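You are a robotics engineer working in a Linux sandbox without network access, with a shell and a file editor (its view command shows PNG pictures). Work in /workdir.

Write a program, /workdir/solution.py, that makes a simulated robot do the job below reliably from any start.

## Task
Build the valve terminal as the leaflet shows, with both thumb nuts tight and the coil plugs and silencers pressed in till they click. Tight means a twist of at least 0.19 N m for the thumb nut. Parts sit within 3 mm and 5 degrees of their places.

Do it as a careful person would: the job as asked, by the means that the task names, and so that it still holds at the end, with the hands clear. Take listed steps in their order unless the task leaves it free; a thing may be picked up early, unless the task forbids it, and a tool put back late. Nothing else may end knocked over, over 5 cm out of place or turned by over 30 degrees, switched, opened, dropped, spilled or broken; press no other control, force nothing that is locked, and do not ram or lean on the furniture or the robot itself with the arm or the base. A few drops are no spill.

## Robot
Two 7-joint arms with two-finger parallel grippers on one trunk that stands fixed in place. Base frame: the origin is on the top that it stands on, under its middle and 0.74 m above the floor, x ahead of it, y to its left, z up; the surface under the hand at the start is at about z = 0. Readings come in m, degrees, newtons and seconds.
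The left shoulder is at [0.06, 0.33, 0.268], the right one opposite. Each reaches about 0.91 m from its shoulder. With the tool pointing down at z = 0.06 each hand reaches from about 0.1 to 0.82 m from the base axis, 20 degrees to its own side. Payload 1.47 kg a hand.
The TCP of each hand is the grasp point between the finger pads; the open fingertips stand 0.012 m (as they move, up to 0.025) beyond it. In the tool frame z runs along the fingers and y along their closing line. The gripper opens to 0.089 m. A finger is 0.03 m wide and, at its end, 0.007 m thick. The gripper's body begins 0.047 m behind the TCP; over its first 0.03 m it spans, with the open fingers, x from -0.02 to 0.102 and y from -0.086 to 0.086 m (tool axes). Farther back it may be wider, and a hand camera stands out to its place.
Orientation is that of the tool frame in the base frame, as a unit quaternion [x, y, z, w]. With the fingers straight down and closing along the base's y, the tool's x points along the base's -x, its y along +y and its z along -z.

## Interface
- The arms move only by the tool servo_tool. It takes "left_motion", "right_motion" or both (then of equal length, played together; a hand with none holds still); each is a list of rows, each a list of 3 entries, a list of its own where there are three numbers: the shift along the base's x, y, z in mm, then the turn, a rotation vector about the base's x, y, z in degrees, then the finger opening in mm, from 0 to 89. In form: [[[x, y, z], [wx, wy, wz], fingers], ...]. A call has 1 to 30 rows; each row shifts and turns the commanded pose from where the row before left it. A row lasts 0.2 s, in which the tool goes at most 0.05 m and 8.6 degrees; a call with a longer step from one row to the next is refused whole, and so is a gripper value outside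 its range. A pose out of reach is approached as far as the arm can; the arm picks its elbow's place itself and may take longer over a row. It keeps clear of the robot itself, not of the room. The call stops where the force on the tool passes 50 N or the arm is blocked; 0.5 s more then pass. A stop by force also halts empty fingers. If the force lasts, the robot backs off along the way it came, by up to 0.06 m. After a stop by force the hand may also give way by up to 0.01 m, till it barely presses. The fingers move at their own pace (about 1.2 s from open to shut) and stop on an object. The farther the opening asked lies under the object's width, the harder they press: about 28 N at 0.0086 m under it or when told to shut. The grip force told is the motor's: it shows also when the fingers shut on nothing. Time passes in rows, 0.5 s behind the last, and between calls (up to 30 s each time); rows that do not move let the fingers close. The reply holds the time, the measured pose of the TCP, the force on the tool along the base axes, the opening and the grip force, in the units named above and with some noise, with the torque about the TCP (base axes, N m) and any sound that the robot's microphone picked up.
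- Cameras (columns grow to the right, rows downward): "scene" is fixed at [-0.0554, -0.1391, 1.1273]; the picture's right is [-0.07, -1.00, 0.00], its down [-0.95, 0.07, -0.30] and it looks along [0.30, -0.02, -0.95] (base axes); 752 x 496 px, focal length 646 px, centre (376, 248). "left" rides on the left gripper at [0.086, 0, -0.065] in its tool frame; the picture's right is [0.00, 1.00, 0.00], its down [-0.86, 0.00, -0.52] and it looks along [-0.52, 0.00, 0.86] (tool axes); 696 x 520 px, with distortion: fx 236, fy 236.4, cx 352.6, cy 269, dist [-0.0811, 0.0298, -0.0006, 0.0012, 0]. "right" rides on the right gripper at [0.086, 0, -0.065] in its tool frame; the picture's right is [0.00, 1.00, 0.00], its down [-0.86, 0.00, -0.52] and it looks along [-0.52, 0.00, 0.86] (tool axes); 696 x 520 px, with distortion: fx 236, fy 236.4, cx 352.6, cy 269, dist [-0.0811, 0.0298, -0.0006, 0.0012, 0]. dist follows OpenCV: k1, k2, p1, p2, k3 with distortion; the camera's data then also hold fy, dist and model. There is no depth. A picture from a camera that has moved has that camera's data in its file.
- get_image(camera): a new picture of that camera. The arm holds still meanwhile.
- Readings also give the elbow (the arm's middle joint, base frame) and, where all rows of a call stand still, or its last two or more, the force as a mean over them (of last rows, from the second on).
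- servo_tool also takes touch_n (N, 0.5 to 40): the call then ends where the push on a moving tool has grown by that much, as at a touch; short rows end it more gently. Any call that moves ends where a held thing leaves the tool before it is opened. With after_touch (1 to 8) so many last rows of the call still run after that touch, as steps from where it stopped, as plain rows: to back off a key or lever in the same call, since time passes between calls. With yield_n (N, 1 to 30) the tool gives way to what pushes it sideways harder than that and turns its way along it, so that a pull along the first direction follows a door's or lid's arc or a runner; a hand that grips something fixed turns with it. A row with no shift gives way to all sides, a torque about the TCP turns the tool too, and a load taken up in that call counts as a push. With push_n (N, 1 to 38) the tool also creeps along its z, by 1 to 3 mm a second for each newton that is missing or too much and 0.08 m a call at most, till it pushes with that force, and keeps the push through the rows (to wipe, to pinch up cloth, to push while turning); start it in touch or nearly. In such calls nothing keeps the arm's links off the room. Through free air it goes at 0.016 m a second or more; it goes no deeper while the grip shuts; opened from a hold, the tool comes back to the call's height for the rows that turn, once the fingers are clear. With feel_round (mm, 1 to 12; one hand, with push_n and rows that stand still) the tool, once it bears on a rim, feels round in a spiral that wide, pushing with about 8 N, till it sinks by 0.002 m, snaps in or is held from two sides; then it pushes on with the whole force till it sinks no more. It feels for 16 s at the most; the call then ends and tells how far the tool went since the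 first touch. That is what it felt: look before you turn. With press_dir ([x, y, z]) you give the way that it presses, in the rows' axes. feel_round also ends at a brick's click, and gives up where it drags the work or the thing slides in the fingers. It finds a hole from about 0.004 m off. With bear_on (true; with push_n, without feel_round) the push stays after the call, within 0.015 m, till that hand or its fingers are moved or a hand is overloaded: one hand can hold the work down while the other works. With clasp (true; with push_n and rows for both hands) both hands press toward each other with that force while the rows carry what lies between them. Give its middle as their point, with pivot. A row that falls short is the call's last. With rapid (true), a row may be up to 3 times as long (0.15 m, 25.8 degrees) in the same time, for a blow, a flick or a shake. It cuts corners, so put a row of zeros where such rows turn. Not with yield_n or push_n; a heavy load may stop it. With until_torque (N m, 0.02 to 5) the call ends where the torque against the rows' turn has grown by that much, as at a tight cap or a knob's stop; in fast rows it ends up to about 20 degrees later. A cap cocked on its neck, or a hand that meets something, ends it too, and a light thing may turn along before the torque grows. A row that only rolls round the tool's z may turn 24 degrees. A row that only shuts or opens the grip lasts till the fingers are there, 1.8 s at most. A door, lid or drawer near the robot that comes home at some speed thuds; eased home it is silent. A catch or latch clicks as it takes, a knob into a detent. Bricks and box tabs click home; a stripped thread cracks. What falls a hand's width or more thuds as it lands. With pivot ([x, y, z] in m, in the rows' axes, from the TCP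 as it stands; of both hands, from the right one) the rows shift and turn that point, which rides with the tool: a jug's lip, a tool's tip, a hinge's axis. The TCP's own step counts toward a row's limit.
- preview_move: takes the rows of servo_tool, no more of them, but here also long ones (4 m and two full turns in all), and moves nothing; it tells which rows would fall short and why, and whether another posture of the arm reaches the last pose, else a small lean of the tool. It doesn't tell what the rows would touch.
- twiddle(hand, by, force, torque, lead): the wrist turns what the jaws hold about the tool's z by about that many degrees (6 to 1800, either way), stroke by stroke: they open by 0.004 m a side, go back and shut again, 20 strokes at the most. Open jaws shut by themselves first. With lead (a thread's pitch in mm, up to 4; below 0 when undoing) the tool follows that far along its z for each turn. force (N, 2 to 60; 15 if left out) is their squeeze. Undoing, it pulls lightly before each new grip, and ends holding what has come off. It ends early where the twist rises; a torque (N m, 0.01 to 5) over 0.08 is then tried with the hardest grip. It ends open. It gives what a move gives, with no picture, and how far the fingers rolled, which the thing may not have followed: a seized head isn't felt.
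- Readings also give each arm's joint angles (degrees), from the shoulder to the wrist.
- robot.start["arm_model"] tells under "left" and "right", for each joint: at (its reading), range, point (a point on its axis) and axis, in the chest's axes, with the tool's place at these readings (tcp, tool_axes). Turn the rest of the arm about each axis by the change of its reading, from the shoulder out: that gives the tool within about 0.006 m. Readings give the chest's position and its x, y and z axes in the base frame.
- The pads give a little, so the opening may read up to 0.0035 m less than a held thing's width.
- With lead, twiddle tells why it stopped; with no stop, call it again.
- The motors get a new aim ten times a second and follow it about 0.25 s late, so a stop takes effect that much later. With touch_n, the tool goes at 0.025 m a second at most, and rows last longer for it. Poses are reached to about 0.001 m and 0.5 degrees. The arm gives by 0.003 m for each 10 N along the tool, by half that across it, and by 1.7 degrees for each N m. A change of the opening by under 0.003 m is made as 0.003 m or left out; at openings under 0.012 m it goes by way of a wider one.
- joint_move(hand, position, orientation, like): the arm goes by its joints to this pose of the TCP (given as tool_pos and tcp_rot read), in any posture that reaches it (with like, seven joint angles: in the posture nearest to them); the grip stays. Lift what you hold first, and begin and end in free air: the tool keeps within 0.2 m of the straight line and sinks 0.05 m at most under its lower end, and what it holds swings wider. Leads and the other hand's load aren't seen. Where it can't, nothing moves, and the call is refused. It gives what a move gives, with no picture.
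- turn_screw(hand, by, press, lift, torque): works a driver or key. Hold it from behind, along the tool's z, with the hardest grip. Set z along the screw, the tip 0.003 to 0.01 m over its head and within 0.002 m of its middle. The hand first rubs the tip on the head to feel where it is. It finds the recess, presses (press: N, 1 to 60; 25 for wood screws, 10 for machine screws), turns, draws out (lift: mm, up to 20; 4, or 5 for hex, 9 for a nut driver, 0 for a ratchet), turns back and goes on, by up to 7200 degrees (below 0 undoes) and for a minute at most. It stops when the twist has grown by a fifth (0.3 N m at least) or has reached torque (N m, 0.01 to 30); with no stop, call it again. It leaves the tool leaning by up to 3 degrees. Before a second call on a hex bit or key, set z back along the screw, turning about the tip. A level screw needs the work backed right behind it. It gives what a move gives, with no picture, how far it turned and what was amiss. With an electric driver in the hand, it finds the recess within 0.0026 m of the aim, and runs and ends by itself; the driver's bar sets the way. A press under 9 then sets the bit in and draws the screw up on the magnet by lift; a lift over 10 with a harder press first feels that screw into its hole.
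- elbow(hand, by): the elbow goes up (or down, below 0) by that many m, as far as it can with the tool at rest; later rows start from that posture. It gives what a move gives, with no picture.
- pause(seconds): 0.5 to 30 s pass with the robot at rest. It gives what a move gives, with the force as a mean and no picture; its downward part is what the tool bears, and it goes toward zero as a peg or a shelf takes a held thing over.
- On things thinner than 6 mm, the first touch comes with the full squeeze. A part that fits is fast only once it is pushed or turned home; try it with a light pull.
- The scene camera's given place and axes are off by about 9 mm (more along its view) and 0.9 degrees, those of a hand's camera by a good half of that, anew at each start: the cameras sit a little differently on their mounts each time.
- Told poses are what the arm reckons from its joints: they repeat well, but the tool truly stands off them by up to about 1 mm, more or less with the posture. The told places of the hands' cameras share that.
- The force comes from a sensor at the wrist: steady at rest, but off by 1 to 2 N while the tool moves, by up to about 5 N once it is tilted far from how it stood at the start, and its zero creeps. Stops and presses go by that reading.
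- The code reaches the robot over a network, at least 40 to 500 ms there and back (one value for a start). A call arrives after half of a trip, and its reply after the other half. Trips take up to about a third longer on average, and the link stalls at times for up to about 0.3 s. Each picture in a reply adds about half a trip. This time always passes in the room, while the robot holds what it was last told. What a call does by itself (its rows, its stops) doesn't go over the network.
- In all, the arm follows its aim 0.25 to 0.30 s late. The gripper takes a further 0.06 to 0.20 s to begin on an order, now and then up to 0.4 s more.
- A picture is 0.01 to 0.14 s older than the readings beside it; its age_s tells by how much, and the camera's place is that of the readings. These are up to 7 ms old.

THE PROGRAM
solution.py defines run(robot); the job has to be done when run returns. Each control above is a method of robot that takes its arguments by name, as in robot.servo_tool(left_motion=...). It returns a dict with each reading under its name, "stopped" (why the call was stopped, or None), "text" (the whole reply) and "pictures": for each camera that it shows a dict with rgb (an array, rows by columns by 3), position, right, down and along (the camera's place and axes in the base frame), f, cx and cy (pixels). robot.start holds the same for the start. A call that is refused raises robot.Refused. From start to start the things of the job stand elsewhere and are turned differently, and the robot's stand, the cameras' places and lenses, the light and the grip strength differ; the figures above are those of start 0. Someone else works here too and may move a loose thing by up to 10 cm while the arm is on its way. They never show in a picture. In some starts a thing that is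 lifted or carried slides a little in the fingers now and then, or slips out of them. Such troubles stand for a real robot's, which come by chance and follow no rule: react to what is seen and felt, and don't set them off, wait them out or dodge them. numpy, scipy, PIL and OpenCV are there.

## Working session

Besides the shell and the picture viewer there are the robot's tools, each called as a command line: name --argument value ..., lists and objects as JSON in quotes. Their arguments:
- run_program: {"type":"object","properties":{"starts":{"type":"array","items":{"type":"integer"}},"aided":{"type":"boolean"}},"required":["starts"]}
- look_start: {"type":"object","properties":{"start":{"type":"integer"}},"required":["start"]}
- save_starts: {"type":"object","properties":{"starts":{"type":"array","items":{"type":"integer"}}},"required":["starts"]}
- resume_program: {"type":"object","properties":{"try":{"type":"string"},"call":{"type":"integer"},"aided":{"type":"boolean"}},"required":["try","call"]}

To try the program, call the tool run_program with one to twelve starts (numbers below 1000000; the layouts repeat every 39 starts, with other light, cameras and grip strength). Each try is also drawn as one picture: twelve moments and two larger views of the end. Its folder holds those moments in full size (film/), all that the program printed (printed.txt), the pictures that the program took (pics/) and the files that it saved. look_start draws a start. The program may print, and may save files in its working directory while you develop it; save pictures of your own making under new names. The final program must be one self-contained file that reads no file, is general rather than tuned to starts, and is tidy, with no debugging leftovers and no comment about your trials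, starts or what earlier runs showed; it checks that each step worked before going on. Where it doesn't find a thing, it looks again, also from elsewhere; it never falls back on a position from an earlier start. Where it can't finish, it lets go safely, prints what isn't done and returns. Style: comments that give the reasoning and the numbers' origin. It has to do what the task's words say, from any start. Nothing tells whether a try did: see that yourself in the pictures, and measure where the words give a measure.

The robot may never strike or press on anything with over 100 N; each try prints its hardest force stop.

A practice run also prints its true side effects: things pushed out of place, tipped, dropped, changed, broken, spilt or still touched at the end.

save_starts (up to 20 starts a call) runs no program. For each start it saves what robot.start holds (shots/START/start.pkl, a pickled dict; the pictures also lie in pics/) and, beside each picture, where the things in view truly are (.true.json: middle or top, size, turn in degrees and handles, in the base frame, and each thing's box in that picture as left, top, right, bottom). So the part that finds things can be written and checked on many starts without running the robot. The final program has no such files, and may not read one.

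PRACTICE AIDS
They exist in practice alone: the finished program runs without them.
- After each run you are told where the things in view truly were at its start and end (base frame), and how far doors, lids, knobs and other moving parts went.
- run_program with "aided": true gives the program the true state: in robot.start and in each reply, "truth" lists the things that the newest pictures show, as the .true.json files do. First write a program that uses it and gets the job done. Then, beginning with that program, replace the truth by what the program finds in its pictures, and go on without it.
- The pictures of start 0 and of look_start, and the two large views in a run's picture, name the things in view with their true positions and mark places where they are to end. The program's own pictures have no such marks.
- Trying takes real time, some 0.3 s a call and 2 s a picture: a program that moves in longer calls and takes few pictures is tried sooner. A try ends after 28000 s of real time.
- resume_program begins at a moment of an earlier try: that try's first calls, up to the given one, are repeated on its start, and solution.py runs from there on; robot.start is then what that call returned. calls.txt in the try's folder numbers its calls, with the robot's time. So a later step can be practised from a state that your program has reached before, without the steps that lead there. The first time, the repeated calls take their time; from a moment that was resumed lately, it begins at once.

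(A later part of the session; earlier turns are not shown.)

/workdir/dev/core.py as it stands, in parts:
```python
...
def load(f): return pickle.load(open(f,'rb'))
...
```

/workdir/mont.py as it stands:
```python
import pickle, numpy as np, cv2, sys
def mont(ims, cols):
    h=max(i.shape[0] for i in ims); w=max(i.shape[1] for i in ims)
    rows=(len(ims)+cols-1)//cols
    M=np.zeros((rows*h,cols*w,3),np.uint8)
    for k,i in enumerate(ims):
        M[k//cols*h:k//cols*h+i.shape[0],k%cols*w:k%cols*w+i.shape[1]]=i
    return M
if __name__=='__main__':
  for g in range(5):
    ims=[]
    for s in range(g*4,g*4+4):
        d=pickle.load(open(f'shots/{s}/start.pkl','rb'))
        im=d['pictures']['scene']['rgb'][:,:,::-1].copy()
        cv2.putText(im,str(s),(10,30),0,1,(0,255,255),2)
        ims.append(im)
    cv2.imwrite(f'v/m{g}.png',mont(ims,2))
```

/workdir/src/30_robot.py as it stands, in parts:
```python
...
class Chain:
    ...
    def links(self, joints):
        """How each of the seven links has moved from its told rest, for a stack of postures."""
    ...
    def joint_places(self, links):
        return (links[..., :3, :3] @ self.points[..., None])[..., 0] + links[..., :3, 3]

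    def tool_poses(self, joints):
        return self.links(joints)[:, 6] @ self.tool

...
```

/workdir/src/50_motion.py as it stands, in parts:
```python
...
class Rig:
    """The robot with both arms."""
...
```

View /workdir/v/a.png

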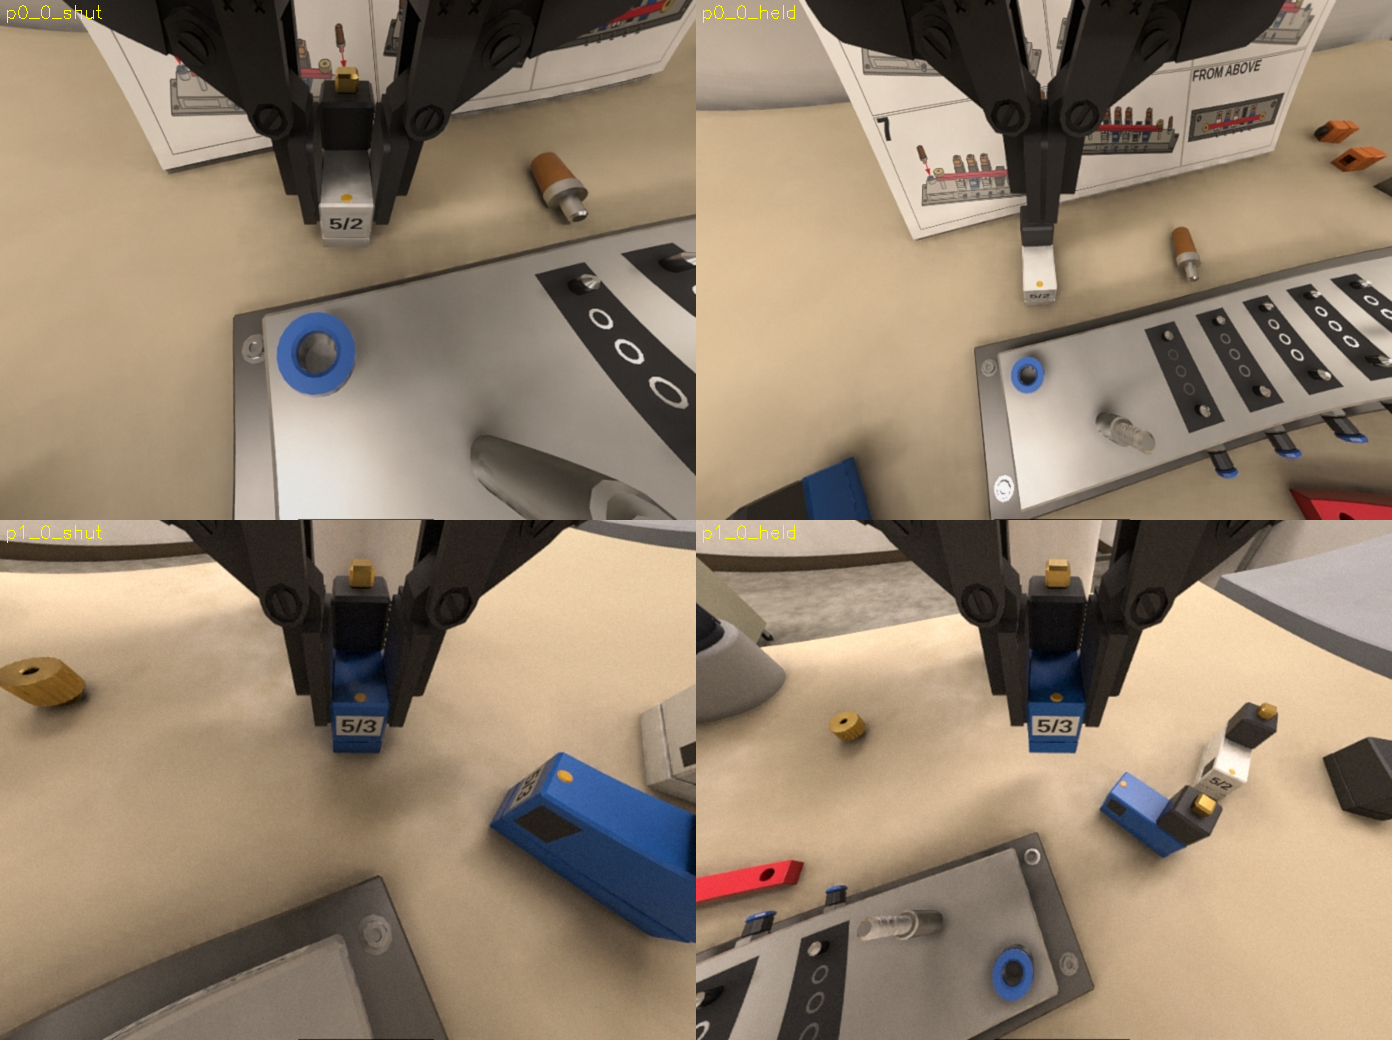

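```bash
cd /workdir; cat > dev/t9.py <<'E'
from core import *
class R: start=load('shots/1/start.pkl')
rig=Rig(R); L,Rr=rig.arms
for a,b in (([5,-25,36,154,-79,-35,5],[44,-19,0,156,0,43,-136]),([-22,-22,44,149,-74,-36,-34],[12,-18,24,150,-37,2,-82]),([-80,-24,20,114,-63,40,77],[-103,-27,33,136,-103,-17,83])):
    q=np.linspace(a,b,9); T=L.chain.tool_poses(q); P=L.chain.joint_places(L.chain.links(q))
    print(np.hstack([q,T[:,:3,3],np.degrees(np.arccos(-T[:,2:3,2])),P[:,3],P[:,5]]).round())
E
python dev/t9.py
```

```text
[[   5.  -25.   36.  154.  -79.  -35.    5.  240.  -70.  251.   53.  -28.  307.  552.  237.  154.  379.]
 [  10.  -24.   32.  154.  -69.  -25.  -13.  288.  -68.  261.   54.  -23.  317.  554.  236.  156.  380.]
 [  15.  -24.   27.  154.  -59.  -16.  -30.  331.  -52.  262.   54.  -17.  326.  555.  236.  157.  380.]
 [  20.  -23.   22.  155.  -49.   -6.  -48.  363.  -27.  252.   50.  -11.  334.  557.  235.  159.  379.]
 [  24.  -22.   18.  155.  -40.    4.  -66.  381.    4.  232.   44.   -4.  342.  558.  235.  160.  378.]
 [  29.  -21.   14.  155.  -30.   14.  -83.  384.   36.  204.   35.    3.  348.  560.  235.  160.  375.]
 [  34.  -20.    9.  156.  -20.   24. -101.  368.   66.  172.   25.   11.  354.  561.  236.  161.  372.]
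 [  39.  -20.    4.  156.  -10.   33. -118.  337.   91.  142.   13.   19.  358.  562.  236.  161.  369.]
 [  44.  -19.    0.  156.    0.   43. -136.  291.  108.  118.    0.   27.  362.  562.  236.  160.  365.]]
[[-22. -22.  44. 149. -74. -36. -34. 390.  -8. 271.  56.   4. 268. 554. 306. 208. 384.]
 [-18. -22.  42. 149. -69. -31. -40. 403.  -9. 277.  57.   3. 276. 555. 302. 203. 385.]
 [-14. -21.  39. 149. -65. -26. -46. 414.  -8. 280.  57.   3. 283. 556. 298. 197. 386.]
 [ -9. -20.  36. 149. -60. -22. -52. 424.  -5. 282.  57.   3. 289. 557. 293. 191. 386.]
 [ -5. -20.  34. 150. -56. -17. -58. 432.  -2. 280.  56.   4. 296. 558. 289. 186. 386.]
 [ -1. -20.  32. 150. -51. -12. -64. 437.   3. 276.  54.   5. 302. 559. 285. 180. 386.]
 [  4. -19.  29. 150. -46.  -8. -70. 440.   8. 269.  52.   7. 308. 560. 281. 175. 385.]
 [  8. -18.  26. 150. -42.  -3. -76. 440.  14. 259.  49.   9. 314. 561. 276. 170. 385.]
 [ 12. -18.  24. 150. -37.   2. -82. 437.  20. 247.  46.  12. 319. 562. 272. 164. 384.]]
[[ -80.  -24.   20.  114.  -63.   40.   77.  266.  806.  587.   77.   65.  254.  556.  237.  552.  625.]
 [ -83.  -24.   22.  117.  -68.   33.   78.  283.  809.  576.   80.   70.  252.  555.  234.  557.  608.]
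 [ -86.  -25.   23.  120.  -73.   26.   78.  301.  809.  558.   81.   75.  250.  554.  231.  562.  592.]
 [ -89.  -25.   25.  122.  -78.   19.   79.  318.  805.  534.   81.   80.  248.  554.  227.  567.  575.]
 [ -92.  -26.   26.  125.  -83.   12.   80.  333.  797.  504.   79.   86.  247.  553.  222.  571.  558.]
 [ -94.  -26.   28.  128.  -88.    4.   81.  345.  786.  469.   77.   91.  246.  552.  217.  574.  541.]
 [ -97.  -26.   30.  130.  -93.   -3.   82.  353.  770.  430.   72.   97.  246.  551.  210.  577.  524.]
 [-100.  -27.   31.  133.  -98.  -10.   82.  356.  750.  388.   67.  103.  245.  550.  203.  579.  507.]
 [-103.  -27.   33.  136. -103.  -17.   83.  354.  725.  345.   61.  109.  245.  549.  196.  580.  489.]]
```

```bash
cd /workdir; ls; wc -l src/*.py dev/*.py; ls runs
```

```text
build.py
dev
lg.sh
mont.py
pics
runs
shots
solution.py
src
start0
v
   88 src/00_head.py
  167 src/10_shapes.py
   42 src/20_parts.py
  138 src/30_robot.py
  131 src/40_vision.py
  206 src/50_motion.py
   82 src/55_grasps.py
  130 src/60_plans.py
   78 dev/ba.py
   79 dev/ba2.py
   32 dev/core.py
   60 dev/devlib.py
   10 dev/leaf.py
   23 dev/leaf2.py
   42 dev/mech1.py
   33 dev/rect.py
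   27 dev/selfc.py
   14 dev/show.py
   38 dev/t1.py
   12 dev/t2.py
   11 dev/t3.py
   12 dev/t4.py
    5 dev/t5.py
   14 dev/t6.py
    5 dev/t7.py
   13 dev/t8.py
    6 dev/t9.py
    4 dev/und.py
   52 dev/xlib.py
 1554 total
002_start1
003_start1
004_start1
005_start1
006_start1
007_start1
008_start1
009_start1
010_start1
011_start1
012_start1
013_start1
```

```bash
cd /workdir; cat src/00_head.py src/10_shapes.py src/20_parts.py
```

```text
"""Builds the valve terminal of the leaflet with two arms and their hand cameras.

Lengths are millimetres, angles degrees, forces newtons; a pose is a 4 x 4 matrix.
"""
import functools
import itertools
from collections import namedtuple

import cv2
import numpy as np
from scipy.sparse.csgraph import dijkstra
from scipy.spatial.transform import Rotation

X, Y, Z = np.eye(3)


class Setback(Exception):
    """A step did not work out; the caller may look again and try anew."""


# ---------------------------------------------------------------- poses

def shift(x=0.0, y=0.0, z=0.0):
    pose = np.eye(4)
    pose[:3, 3] = x, y, z
    return pose


def turn(vector):
    """The rotation about a vector by as many degrees as it is long."""
    pose = np.eye(4)
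    pose[:3, :3] = cv2.Rodrigues(np.radians(np.asarray(vector, float)))[0]
    return pose


def frame(x, y, z, origin):
    """The pose with these axes, made exactly square."""
    u, _, v = np.linalg.svd(np.column_stack([x, y, z]))
    pose = shift(*origin)
    pose[:3, :3] = u @ v
    return pose


def inverse(pose):
    back = np.eye(4)
    back[:3, :3] = pose[:3, :3].T
    back[:3, 3] = -pose[:3, 3] @ pose[:3, :3]
    return back


def apply(pose, points):
    """Points (n x 3) moved by one pose, or by each of a stack of poses."""
    points = np.asarray(points, float)
    if points.ndim == 1:
        return pose[..., :3, :3] @ points + pose[..., :3, 3]
    return points @ np.swapaxes(pose[..., :3, :3], -1, -2) + pose[..., None, :3, 3]


def difference(start, end):
    """The shift and the rotation vector, in base axes, from one pose to another."""
    spin = Rotation.from_matrix(end[..., :3, :3] @ np.swapaxes(start[..., :3, :3], -1, -2))
    return np.concatenate([end[..., :3, 3] - start[..., :3, 3], spin.as_rotvec(degrees=True)], -1)


def moved(pose, step):
    """The pose after a step as difference() gives it."""
    result = turn(step[3:]) @ pose
    result[:3, 3] = pose[:3, 3] + step[:3]
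    return result


def raised(pose, height):
    return shift(z=height) @ pose


def length(vectors):
    return np.linalg.norm(vectors, axis=-1)


def unit(vectors):
    return vectors / np.maximum(length(vectors), 1e-9)[..., None]


def heading(pose):
    """The angle of a pose's x axis about the vertical."""
    return np.degrees(np.arctan2(pose[1, 0], pose[0, 0]))


# ---------------------------------------------------------------- shapes

# A box, or an upright rod, with rounded edges. Without a colour it only hides things and is in the way.
Solid = namedtuple("Solid", "is_rod centre half colour rounding")


def box(xs, ys, zs, colour=None, rounding=0.0):
    low, high = np.sort([xs, ys, zs]).T.astype(float)
    return Solid(False, (low + high) / 2, (high - low) / 2, colour, rounding)


def rod(x, y, radius, zs, colour=None, rounding=0.0):
    return box((x - radius, x + radius), (y - radius, y + radius), zs, colour, rounding)._replace(is_rod=True)


def spheres_in(solid, radius):
    """Spheres (x, y, z, r) of at most this radius that fill a solid."""
    radius = min(radius, solid.half.min())
    reach = solid.half - radius
    lines = [np.linspace(-a, a, int(np.ceil(2 * a / (1.4 * radius) - 1e-6)) + 1) for a in reach]
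    centres = np.array(list(itertools.product(*lines)))
    if solid.is_rod:
        centres[:, :2] *= np.minimum(1, reach[0] / np.maximum(length(centres[:, :2]), 1e-9))[:, None]
    return np.column_stack([centres + solid.centre, np.full(len(centres), radius)])


def carry(pose, spheres):
    """Spheres moved by one pose or by each of a stack of poses."""
    centres = apply(pose, spheres[:, :3])
    return np.concatenate([centres, np.broadcast_to(spheres[:, 3:], centres.shape[:-1] + (1,))], -1)


class Obstacles:
    """Posed solids, kept in arrays for distances and lines of sight."""

    def __init__(self, posed):
        posed = list(posed)
        self.into = np.array([inverse(pose @ shift(*s.centre)) for pose, s in posed]).reshape(-1, 4, 4)
        self.centre = np.array([apply(pose, s.centre) for pose, s in posed]).reshape(-1, 3)
        self.half = np.array([s.half for _, s in posed]).reshape(-1, 3)
        self.is_rod = np.array([s.is_rod for _, s in posed], bool)
        self.extent = np.einsum("mji,mj->mi", np.abs(self.into[:, :3, :3]), self.half)

    def clearance(self, spheres, most=40.0):
        """For each set of spheres (... x n x 4), its least distance from any solid, capped at most."""
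        flat = spheres.reshape(-1, 4)
        least = np.full(len(flat), most)
        low, high = flat[:, :3] - flat[:, 3:] - most, flat[:, :3] + flat[:, 3:] + most
        near = ((self.centre + self.extent > low.min(0)) & (self.centre - self.extent < high.max(0))).all(1)
        for k in np.flatnonzero(near):
            rows = np.flatnonzero(((high > self.centre[k] - self.extent[k])
                                   & (low < self.centre[k] + self.extent[k])).all(1))
            local = np.abs(apply(self.into[k], flat[rows, :3]))
            if self.is_rod[k]:
                local = np.column_stack([length(local[:, :2]), local[:, 2]])
            beyond = local - self.half[k, 3 - local.shape[1]:]
            distance = length(np.maximum(beyond, 0)) + np.minimum(beyond.max(1), 0) - flat[rows, 3]
            least[rows] = np.minimum(least[rows], distance)
        return least.reshape(spheres.shape[:-1]).min(-1)

    def hide(self, eye, points, grown=0.0):
        """Which points lie behind a solid, seen from the eye; the solids are taken larger by grown."""
        hidden = np.zeros(len(points), bool)
        rays, span = unit(points - eye), length(points - eye)
        to_centre = self.centre - eye
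        along = np.maximum(to_centre @ rays.T, 0)
        near = (to_centre ** 2).sum(1)[:, None] - along ** 2 < (length(self.half + abs(grown)) ** 2)[:, None]
        for k in np.flatnonzero(near.any(1) & (self.half + grown > 0).all(1)):
            rows = np.flatnonzero(near[k] & ~hidden)
            start, half = apply(self.into[k], eye), self.half[k] + grown
            way = rays[rows] @ self.into[k, :3, :3].T + 1e-12
            first, second = (-half - start) / way, (half - start) / way
            enter, leave = np.minimum(first, second).max(1), np.maximum(first, second).min(1)
            if self.is_rod[k]:
                square = (way[:, :2] ** 2).sum(1)
                middle = -(way[:, :2] @ start[:2]) / square
                chord = middle ** 2 - (start[:2] @ start[:2] - half[0] ** 2) / square
                root = np.sqrt(np.maximum(chord, 0))
                enter, leave = np.maximum(enter, middle - root), np.minimum(leave, middle + root)
            hidden[rows] = (enter < leave) & (leave > 0) & (enter < span[rows] - 0.3)
        return hidden


class Shape:
    """A rigid thing made of solids, with points along its edges and over its faces for matching pictures."""

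    def __init__(self, name, solids, spacing=1.0):
        self.name, self.solids = name, solids
        low = np.min([s.centre - s.half for s in solids], 0)
        high = np.max([s.centre + s.half for s in solids], 0)
        self.bounds = box(*zip(low, high))
        self.middle = self.bounds.centre
        edges, faces = [], []
        for index, solid in enumerate(solids):
            if solid.colour:
                sample = self._rod_samples if solid.is_rod else self._box_samples
                on_edges, on_faces = sample(solid, spacing)
                edges += [np.append(row, (solid.rounding * (row[3:6] @ row[6:9] < 0.5), index)) for row in on_edges]
                faces += [np.append(row, index) for row in on_faces]
        edges, faces = np.array(edges), np.array(faces)
        self.edge_points, self.edge_sides = edges[:, :3], edges[:, 3:9].reshape(-1, 2, 3)
        self.edge_rounding, self.edge_solid = edges[:, 9], edges[:, 10].astype(int)
        self.face_points, self.face_areas, self.face_solid = faces[:, :3], faces[:, 3:6], faces[:, 6].astype(int)
        self.colours = np.array([s.colour or "" for s in solids])
        self.own = Obstacles((np.eye(4), s) for s in solids)

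    @staticmethod
    def _steps(half, spacing):
        count = max(1, round(2 * half / spacing))
        return (np.arange(count) + 0.5) * 2 * half / count - half

    def _box_samples(self, solid, spacing):
        """Rows of (point, the two faces' normals) for edges, and of (point, normal times area) for faces."""
        edges, faces = [], []
        centre, half = solid.centre, solid.half
        for k in range(3):
            i, j = (k + 1) % 3, (k + 2) % 3
            a, b, c = np.eye(3)[[i, j, k]]
            clear = half[k] - solid.rounding - 0.8  # the blur rounds off corners
            for first, second in itertools.product((-1, 1), repeat=2):
                corner = centre + first * half[i] * a + second * half[j] * b
                edges += [np.r_[corner + t * c, first * a, second * b] for t in self._steps(clear, spacing) if clear > 0]
            grid = list(itertools.product(self._steps(half[i], 3 * spacing), self._steps(half[j], 3 * spacing)))
            faces += [np.r_[centre + u * a + v * b + side * half[k] * c, side * c * 4 * half[i] * half[j] / len(grid)]
                      for side in (-1, 1) for u, v in grid]
        return edges, faces

    def _rod_samples(self, solid, spacing):
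        """As for a box; the rod's side counts as many narrow faces, so that two of their edges outline it."""
        centre, (radius, _, tall) = solid.centre, solid.half

        def spoke(angle):
            return np.array([np.cos(angle), np.sin(angle), 0.0])

        rim = self._steps(np.pi, spacing / radius)
        edges = [np.r_[centre + radius * spoke(a) + side * tall * Z, spoke(a), side * Z] for side in (-1, 1) for a in rim]
        clear, facet = tall - solid.rounding - 0.8, np.pi / 24
        edges += [np.r_[centre + radius * spoke(a) + t * Z, spoke(a - facet), spoke(a + facet)]
                  for a in self._steps(np.pi, 2 * facet) for t in self._steps(clear, spacing) if clear > 0]
        side = list(itertools.product(self._steps(np.pi, 3 * spacing / radius), self._steps(tall, 3 * spacing)))
        faces = [np.r_[centre + radius * spoke(a) + t * Z, spoke(a) * 4 * np.pi * radius * tall / len(side)]
                 for a, t in side]
        cap = [p for p in itertools.product(self._steps(radius, 3 * spacing), repeat=2) if np.hypot(*p) < radius]
        faces += [np.r_[centre + (u, v, end * tall), end * Z * np.pi * radius ** 2 / len(cap)]
                  for end in (-1, 1) for u, v in cap]
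        return edges, faces

    def outline(self, eye):
        """The visible outline of each solid from an eye in the shape's frame: points, outward ways, solids."""
        facing = (self.edge_sides @ eye - np.einsum("nsi,ni->ns", self.edge_sides, self.edge_points)) > 0
        rows = np.flatnonzero(facing[:, 0] != facing[:, 1])
        points, sides = self.edge_points[rows], self.edge_sides[rows]
        outward = unit(np.cross(np.cross(sides[:, 0], sides[:, 1]), points - eye))
        outward *= np.sign((outward * sides.sum(1)).sum(1))[:, None]
        points = points + self.edge_rounding[rows, None] * (outward - sides.sum(1))
        seen = ~self.own.hide(eye, points - 0.3 * outward - unit(points - eye), -0.05) \
            & ~self.own.hide(eye, points + 0.7 * outward - unit(points - eye), -0.05)
        return points[seen], outward[seen], self.edge_solid[rows][seen], np.cross(sides[:, 0], sides[:, 1])[seen]

    def faces(self, eye):
        """The visible face points from an eye in the shape's frame, with their apparent areas and colours."""
        area = (self.face_areas * unit(eye - self.face_points)).sum(1)
        rows = np.flatnonzero(area > 0)
        rows = rows[~self.own.hide(eye, self.face_points[rows] + 0.2 * unit(self.face_areas[rows]), -0.02)]
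        return self.face_points[rows], area[rows], self.colours[self.face_solid[rows]]


# ---------------------------------------------------------------- the kit, as measured in close pictures

# The manifold's frame: origin on the table under its middle, x from station 1 to 5, y to the back.
DECK = 30.3
STATIONS = [-72.0, -36.0, 0.0, 36.0, 72.0]
STUDS = [(-125.0, -11.0), (125.0, -11.0)]
PORTS = [(-154.0, 17.0), (154.0, 17.0)]
SLEEVE_TOP, STUD_TOP, PORT_TOP = 59.5, 84.0, 46.5

MANIFOLD = Shape("manifold", [
    box((-184, 184), (-43, 43), (0, 6), "dark", 0.5),
    box((-168, 168), (-33, 33), (6, DECK), "metal", 1.0),
    *[box((x - 10.25, x + 10.25), (-26.25, 26.25), (DECK, DECK + 0.1), "black") for x in STATIONS],
    *[rod(x, y, 2.5, (DECK, DECK + 6)) for x in STATIONS for y in (-19.5, 19.5)],
    *[rod(x, y, 5.5, (DECK, SLEEVE_TOP)) for x, y in STUDS],
    *[rod(x, y, 3.0, (SLEEVE_TOP, STUD_TOP)) for x, y in STUDS],
    *[rod(x, y, 8.5, (DECK, PORT_TOP - 4)) for x, y in PORTS],
    *[rod(x, y, 9.0, (PORT_TOP - 4, PORT_TOP), "blue", 0.5) for x, y in PORTS],
    *[box((x - 1, x + 11), (-53, -33), (10, 24)) for x in STATIONS]], spacing=2.0)

# Each part's frame stands as the part does when fitted, with the origin under its middle.
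COIL_Y, COIL_TOP, SPIGOT_TOP = 16.0, 51.0, 59.0


def valve(colour):
    return Shape(colour + " valve", [
        box((-11, 11), (-27, 27), (0, 30), colour, 0.8),
        box((-10.5, 10.5), (COIL_Y - 10.5, COIL_Y + 10.5), (30, COIL_TOP), "black", 1.5),
        box((-4.8, 4.8), (COIL_Y - 4.8, COIL_Y + 4.8), (COIL_TOP, SPIGOT_TOP), "brass", 1.0)])


WHITE_VALVE, BLUE_VALVE = valve("white"), valve("blue")
BLOCK = Shape("blanking block", [box((-11, 11), (-27, 27), (0, 30), "black", 0.8)])
BAR = Shape("clamp bar", [box((-133, 133), (-7, 7), (0, 10), "red", 0.5),
                          *[rod(x, 0, 3.6, (10, 10.1), "hole") for x, _ in STUDS]], spacing=1.5)
NUT = Shape("thumb nut", [rod(0, 0, 12.3, (0, 17), "brass", 0.5)])
PLUG = Shape("coil plug", [box((-9, 9), (-9, 9), (0, 22), "orange", 0.6), rod(0, 0, 5, (22, 27), "black", 0.8)])
SILENCER = Shape("silencer", [rod(0, 0, 3.8, (0, 12), "steel", 0.8), rod(0, 0, 8.5, (12, 18), "steel", 0.3),
                              rod(0, 0, 7.5, (18, 50), "brown", 2.0)])
HOLDER = Shape("silencer holder", [box((-45, 45), (-16, 16), (0, 18), "dark", 0.5)], spacing=1.5)
```

```bash
cd /workdir; cat src/30_robot.py src/40_vision.py
```

```text
# ---------------------------------------------------------------- the robot's body

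DOWN = np.diag([-1.0, 1.0, -1.0, 1.0])  # fingers down, the camera on the robot's side
WIDEST = 89.0
FINGER_HALF = 15.0


def tip_reach(opening):
    """How far the fingertips stand beyond the TCP: they swing on 55 mm links, 12 mm out when open, 25 at most."""
    return np.sqrt(55.0 ** 2 - (opening / 2 - 9.0) ** 2) - 29.8


def finger_solids(opening):
    """Both fingers with their knuckles in the tool frame, each with the sphere size that models it."""
    tip, inner = tip_reach(opening), opening / 2
    pieces = [(FINGER_HALF, 0, 7, -16, 0, 3.5), (FINGER_HALF + 1, 0, 13, -42, -16, 6.5),
              (18, 0, 20, -60, -40, 10), (12, 15, 50, -76, -52, 12)]
    return [(box((-wide, wide), (side * (inner + near), side * (inner + far)), (tip + back, tip + front)), radius)
            for side in (-1, 1) for wide, near, far, back, front, radius in pieces]


# The gripper's body and wrist, its camera with the stalk, and the box on its other side.
HAND_BODY = np.vstack([
    spheres_in(box((-24, 24), (-58, 58), (-100, -47)), 22), spheres_in(box((-35, 35), (-52, 52), (-160, -90)), 35),
    spheres_in(rod(0, 0, 44, (-280, -130)), 44), spheres_in(box((68, 106), (-19, 19), (-88, -47)), 15),
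    [[45, 0, -115, 14], [65, 0, -100, 14]], spheres_in(box((-62, -28), (-24, 24), (-124, -74)), 14)])


HAND_HULL = np.array([[0, 0, -10, 62], [0, 0, -95, 75], [86, 0, -68, 34]], float)  # all of it, roughly


@functools.lru_cache
def hand_spheres(opening):
    corners = [(x, side * (opening / 2 + y), tip_reach(opening), 0)
               for x in (-FINGER_HALF, FINGER_HALF) for side in (-1, 1) for y in (0, 7)]
    return np.vstack([spheres_in(solid, radius) for solid, radius in finger_solids(opening)] + [corners, HAND_BODY])


# The trunk: its round foot, the bracket on it, and the room that its mast takes up.
TRUNK = [rod(0, 0, 50, (0, 70)), box((-105, 62), (-32, 32), (55, 100)), box((-330, -20), (-45, 45), (90, 900))]


class Chain:
    """One arm's kinematics, from the model that the robot tells."""

    def __init__(self, model, chest):
        self.rest = np.array(model["at"])
        self.low, self.high = np.array(model["range"]).T
        self.points = apply(chest, 1000 * np.array(model["point"]))
        self.axes = unit(np.array(model["axis"]) @ chest[:3, :3].T)
        self.tool = chest @ frame(*model["tool_axes"], 1000 * np.array(model["tcp"]))
        self.cross = np.cross(np.eye(3), self.axes[:, None])
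        self.shoulder = self.points[0]
        x, y, z = self.shoulder
        self.column = [rod(x, y, 66, (0, 16)), rod(x, y, 54, (0, z)), rod(x, y, 72, (z - 55, z + 55)),
                       box((x - 115, x), (y - 25, y + 25), (0, 50))]

    def links(self, joints):
        """How each of the seven links has moved from its told rest, for a stack of postures."""
        angle = np.radians(joints - self.rest)[..., None, None]
        each = np.zeros(joints.shape + (4, 4))
        each[..., :3, :3] = np.eye(3) + np.sin(angle) * self.cross + (1 - np.cos(angle)) * (self.cross @ self.cross)
        each[..., :3, 3] = self.points - (each[..., :3, :3] @ self.points[..., None])[..., 0]
        each[..., 3, 3] = 1
        for k in range(1, 7):
            each[:, k] = each[:, k - 1] @ each[:, k]
        return each

    def joint_places(self, links):
        return (links[..., :3, :3] @ self.points[..., None])[..., 0] + links[..., :3, 3]

    def tool_poses(self, joints):
        return self.links(joints)[:, 6] @ self.tool

    def solve(self, targets, joints, steps, easing=0):
        """Damped least squares from a stack of postures; also tells which of them got there.

        In the first few steps, as many as easing says, the elbow swings to take joints away from their ends.
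        """
        lever = 250.0  # mm that count as much as a radian
        for step in range(steps + 1):
            links = self.links(joints)
            tool = links[:, 6] @ self.tool
            error = difference(tool, np.broadcast_to(targets, tool.shape))
            arrived = (length(error[:, :3]) < 0.3) & (length(error[:, 3:]) < 0.1)
            if step == steps or (arrived.all() and step >= easing):
                return joints, arrived
            error[:, 3:] = np.radians(error[:, 3:]) * lever
            axes = (links[..., :3, :3] @ self.axes[..., None])[..., 0]
            slope = np.concatenate([np.cross(axes, tool[:, None, :3, 3] - self.joint_places(links)), axes * lever], -1)
            normal = np.swapaxes(slope, 1, 2) @ slope + 60.0 * np.eye(6)
            wish = 0.7 * np.radians(np.clip(joints, self.low + 30, self.high - 30) - joints)[..., None] * (step < easing)
            change = np.degrees(wish + slope @ np.linalg.solve(normal, error[..., None] - np.swapaxes(slope, 1, 2) @ wish))[..., 0]
            joints = joints + change * np.minimum(1, 35 / np.maximum(np.abs(change).max(1), 1e-9))[:, None]

    def postures(self, target):
        """Postures all round the elbow's circle that reach a pose, with the wrist bent either way."""
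        way = target[:3, 3] - self.shoulder
        bearing = np.degrees(np.arctan2(way[1], way[0]))
        sense = np.sign(self.axes[0, 2])  # the two arms count their roll joints in opposite senses
        seeds = np.array([[sense * (bearing + swing), -20 - 0.5 * abs(swing), -sense * swing, 135, roll, bend, 0.0]
                          for swing in (-85, -65, -45, -25, -10, 0, 10, 25, 45, 65, 85)
                          for roll, bend in ((-sense * swing, 70), (90, 60), (-90, 60), (180 + sense * swing, -30))])
        tools = self.tool_poses(seeds)
        flange = (self.links(seeds)[:, 6, :3, :3] @ self.axes[6] * tools[:, :3, 2]).sum(1)
        seeds[:, 6] = flange * np.degrees(np.arctan2(tools[:, :3, 1] @ target[:3, 0], tools[:, :3, 0] @ target[:3, 0]))
        joints, arrived = self.solve(target, seeds, 22)
        joints = joints[arrived]
        twin = joints.copy()  # the shoulder reaches the same place bent the other way
        twin[:, [0, 2]] += 180
        twin[:, 1] *= -1
        middle = (self.low + self.high) / 2
        joints = (np.vstack([joints, twin]) - middle + 180) % 360 - 180 + middle
        cramped = joints[np.abs(self.slack(joints)) < 25]
        if len(cramped):
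            eased, arrived = self.solve(target, cramped, 12, easing=8)
            joints = np.vstack([joints, eased[arrived]])
        return joints[self.slack(joints) > 0]

    def slack(self, joints):
        """How far the joint nearest to the end of its range is from it."""
        return np.minimum(joints - self.low, self.high - joints).min(-1)

    def elbow_lean(self, joints):
        """By how many degrees the arm's plane leans from the upright."""
        places = self.joint_places(self.links(joints))
        normal = unit(np.cross(places[:, 3] - self.shoulder, places[:, 5] - self.shoulder))
        return np.degrees(np.arcsin(normal[:, 2]))

    def arm_spheres(self, joints):
        """Spheres round the links, from the upper arm (first five) by the forearm to the wrist (last three)."""
        places = self.joint_places(self.links(joints))
        layout = [(1, 2, 0.45, 62), (1, 2, 0.7, 62), (2, 3, 0.0, 65), (2, 3, 1.0, 85), (3, 4, 0.25, 75),
                  (3, 4, 0.5, 65), (3, 4, 0.75, 65), (3, 4, 1.0, 72)]
        return np.stack([np.column_stack([places[:, a] + part * (places[:, b] - places[:, a]), np.full(len(places), r)])
                         for a, b, part, r in layout], 1)


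# ---------------------------------------------------------------- pictures

class Camera:
    """A hand camera: its lens, and where it sits on the hand, as told and as measured."""

    def __init__(self, picture, tool):
        self.focal = np.array([picture["f"], picture.get("fy", picture["f"])])
        self.centre = np.array([picture["cx"], picture["cy"]]) - 0.5  # told from the first pixel's corner
        self.distortion = np.array(picture.get("dist", np.zeros(5)), float)
        self.told_mount = inverse(tool) @ self.told_pose(picture)
        self.mount = self.told_mount.copy()

    @staticmethod
    def told_pose(picture):
        return frame(picture["right"], picture["down"], picture["along"], 1000 * np.array(picture["position"]))

    def pixels(self, points):
        """Where points in the camera's frame show; those far outside the lens's field go far outside the picture."""
        k1, k2, p1, p2, k3 = self.distortion
        depth = np.maximum(points[..., 2], 1e-3)
        x, y = np.clip(points[..., 0] / depth, -3, 3), np.clip(points[..., 1] / depth, -3, 3)
        r2 = x * x + y * y
        radial = 1 + r2 * (k1 + r2 * (k2 + r2 * k3))
        bent = [x * radial + 2 * p1 * x * y + p2 * (r2 + 2 * x * x), y * radial + p1 * (r2 + 2 * y * y) + 2 * p2 * x * y]
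        return np.stack(bent, -1) * self.focal + self.centre

    def rays(self, pixels):
        flat = ((np.asarray(pixels, float) - self.centre) / self.focal).reshape(-1, 1, 2)
        straight = cv2.undistortPointsIter(flat, np.eye(3), self.distortion, None, None, (cv2.TERM_CRITERIA_COUNT, 20, 0))
        return unit(np.column_stack([straight[:, 0], np.ones(len(flat))]))


class View:
    """One picture, with the pose and the opening of the hand that took it."""

    def __init__(self, camera, picture, opening):
        self.camera, self.opening = camera, opening
        self.tool = camera.told_pose(picture) @ inverse(camera.told_mount)
        self.rgb = cv2.GaussianBlur(np.asarray(picture["rgb"], np.float32), (0, 0), 0.6)
        self.size = np.array(self.rgb.shape[1::-1])

    @property
    def pose(self):
        return self.tool @ self.camera.mount

    @property
    def eye(self):
        return self.pose[:3, 3]

    def pixels(self, points):
        return self.camera.pixels(apply(inverse(self.pose), points))

    def shows(self, pixels, border=3):
        return ((pixels >= border) & (pixels < self.size - 1 - border)).all(-1)

    def on_level(self, pixels, height):
        """Where the rays through these pixels meet a level plane."""
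        rays = self.camera.rays(pixels) @ self.pose[:3, :3].T
        return self.eye + rays * ((height - self.eye[2]) / np.minimum(rays[:, 2], -1e-3))[:, None]

    def sample(self, image, pixels):
        """The image's values at pixels (rows x columns x 2)."""
        return cv2.remap(image, pixels.astype(np.float32), None, cv2.INTER_LINEAR, borderMode=cv2.BORDER_REPLICATE)


# Where the picture's edges lie from a shape's outline: for each outline point its miss in pixels,
# how the outline moves when the point does (pixels per mm, base axes), and a weight of 0 to 1.
Match = namedtuple("Match", "points slopes misses weights solids")


def match_edges(view, shape, pose, cover, reach):
    """Looks across the outline, up to reach pixels either way, for the step in colour that belongs to it."""
    points, outward, solids, along = shape.outline(apply(inverse(pose), view.eye))
    points, outward, along = apply(pose, points), outward @ pose[:3, :3].T, unit(along) @ pose[:3, :3].T
    pixels = view.pixels(points)
    keep = view.shows(pixels)
    keep[keep] = ~cover.hide(view.eye, points[keep] - 2 * unit(points[keep] - view.eye), 0.6)
    points, outward, along, solids, pixels = points[keep], outward[keep], along[keep], solids[keep], pixels[keep]
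    if not len(points):
        return Match(points, points, np.zeros(0), np.zeros(0), solids)
    motion = np.stack([(view.pixels(points + 0.05 * axis) - pixels) / 0.05 for axis in (X, Y, Z)], -1)
    tangent = unit((motion @ along[..., None])[..., 0])
    normal = tangent[:, ::-1] * (1, -1)
    normal *= np.sign((normal * (motion @ outward[..., None])[..., 0]).sum(1))[:, None]

    offsets = np.arange(-np.ceil(reach) - 1, np.ceil(reach) + 1.25, 0.5)
    across = pixels[:, None] + offsets[:, None] * normal[:, None]
    profile = sum(view.sample(view.rgb, across + side * tangent[:, None]) for side in (-0.8, 0, 0.8)) / 3
    step = length(profile[:, 2:] - profile[:, :-2])
    before, strength, after = step[:, :-2], step[:, 1:-1], step[:, 2:]
    # Grain makes steps of 2 to 3 grey levels a pixel; beyond 10 an edge is as sure as it gets.
    merit = (strength >= before) * (strength > after) * strength / (strength + 10)
    merit = merit * np.exp(-0.5 * (offsets[2:-2] / (0.7 * reach)) ** 2)
    rows, best = np.arange(len(points)), merit.argmax(1)
    a, b, c = before[rows, best], strength[rows, best], after[rows, best]
    misses = offsets[2:-2][best] + 0.25 * np.clip((a - c) / np.minimum(a - 2 * b + c, -1e-6), -1, 1)
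    weights = (merit[rows, best] > 0) * np.clip((b - 3) / 9, 0, 1)
    return Match(points, (normal[:, None] @ motion)[:, 0], misses, weights, solids)


def normal_equations(match, pivot, reach):
    """Robust least-squares terms for a shift (mm) and a turn (degrees) of the matched points about a pivot."""
    slopes = np.hstack([match.slopes, np.radians(np.cross(match.points - pivot, match.slopes))])
    # Neighbouring points share their errors, so each counts as if it were good to a pixel only.
    weights = match.weights / (1 + (match.misses / (0.3 * reach)) ** 2) ** 2
    return slopes.T @ (slopes * weights[:, None]), slopes.T @ (weights * match.misses)


def stiffness(spread, axes=np.eye(4)):
    """The information that says: off by about spread (three shifts, three turns) along and about these axes."""
    both = np.kron(np.eye(2), axes[:3, :3])
    return both @ np.diag(1 / np.square(spread, dtype=float)) @ both.T


def fit_pose(shape, pose, sights, prior, reaches=(4, 3, 2, 2, 1.5, 1.5), expected=None):
    """Moves a pose till the outline lies on the edges in all sights, each a view with what covers the thing there.

    The prior holds the thing's middle near the expected pose, or near the first guess.
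    """
    to_middle = shift(*shape.middle)
    middle, anchor = pose @ to_middle, (pose if expected is None else expected) @ to_middle
    for reach in reaches:
        hessian, pull = prior.copy(), prior @ difference(middle, anchor)
        for view, cover in sights:
            match = match_edges(view, shape, middle @ inverse(to_middle), cover, reach)
            more_hessian, more_pull = normal_equations(match, middle[:3, 3], reach)
            hessian, pull = hessian + more_hessian, pull + more_pull
        middle = moved(middle, np.linalg.solve(hessian, pull))
    return middle @ inverse(to_middle)
```

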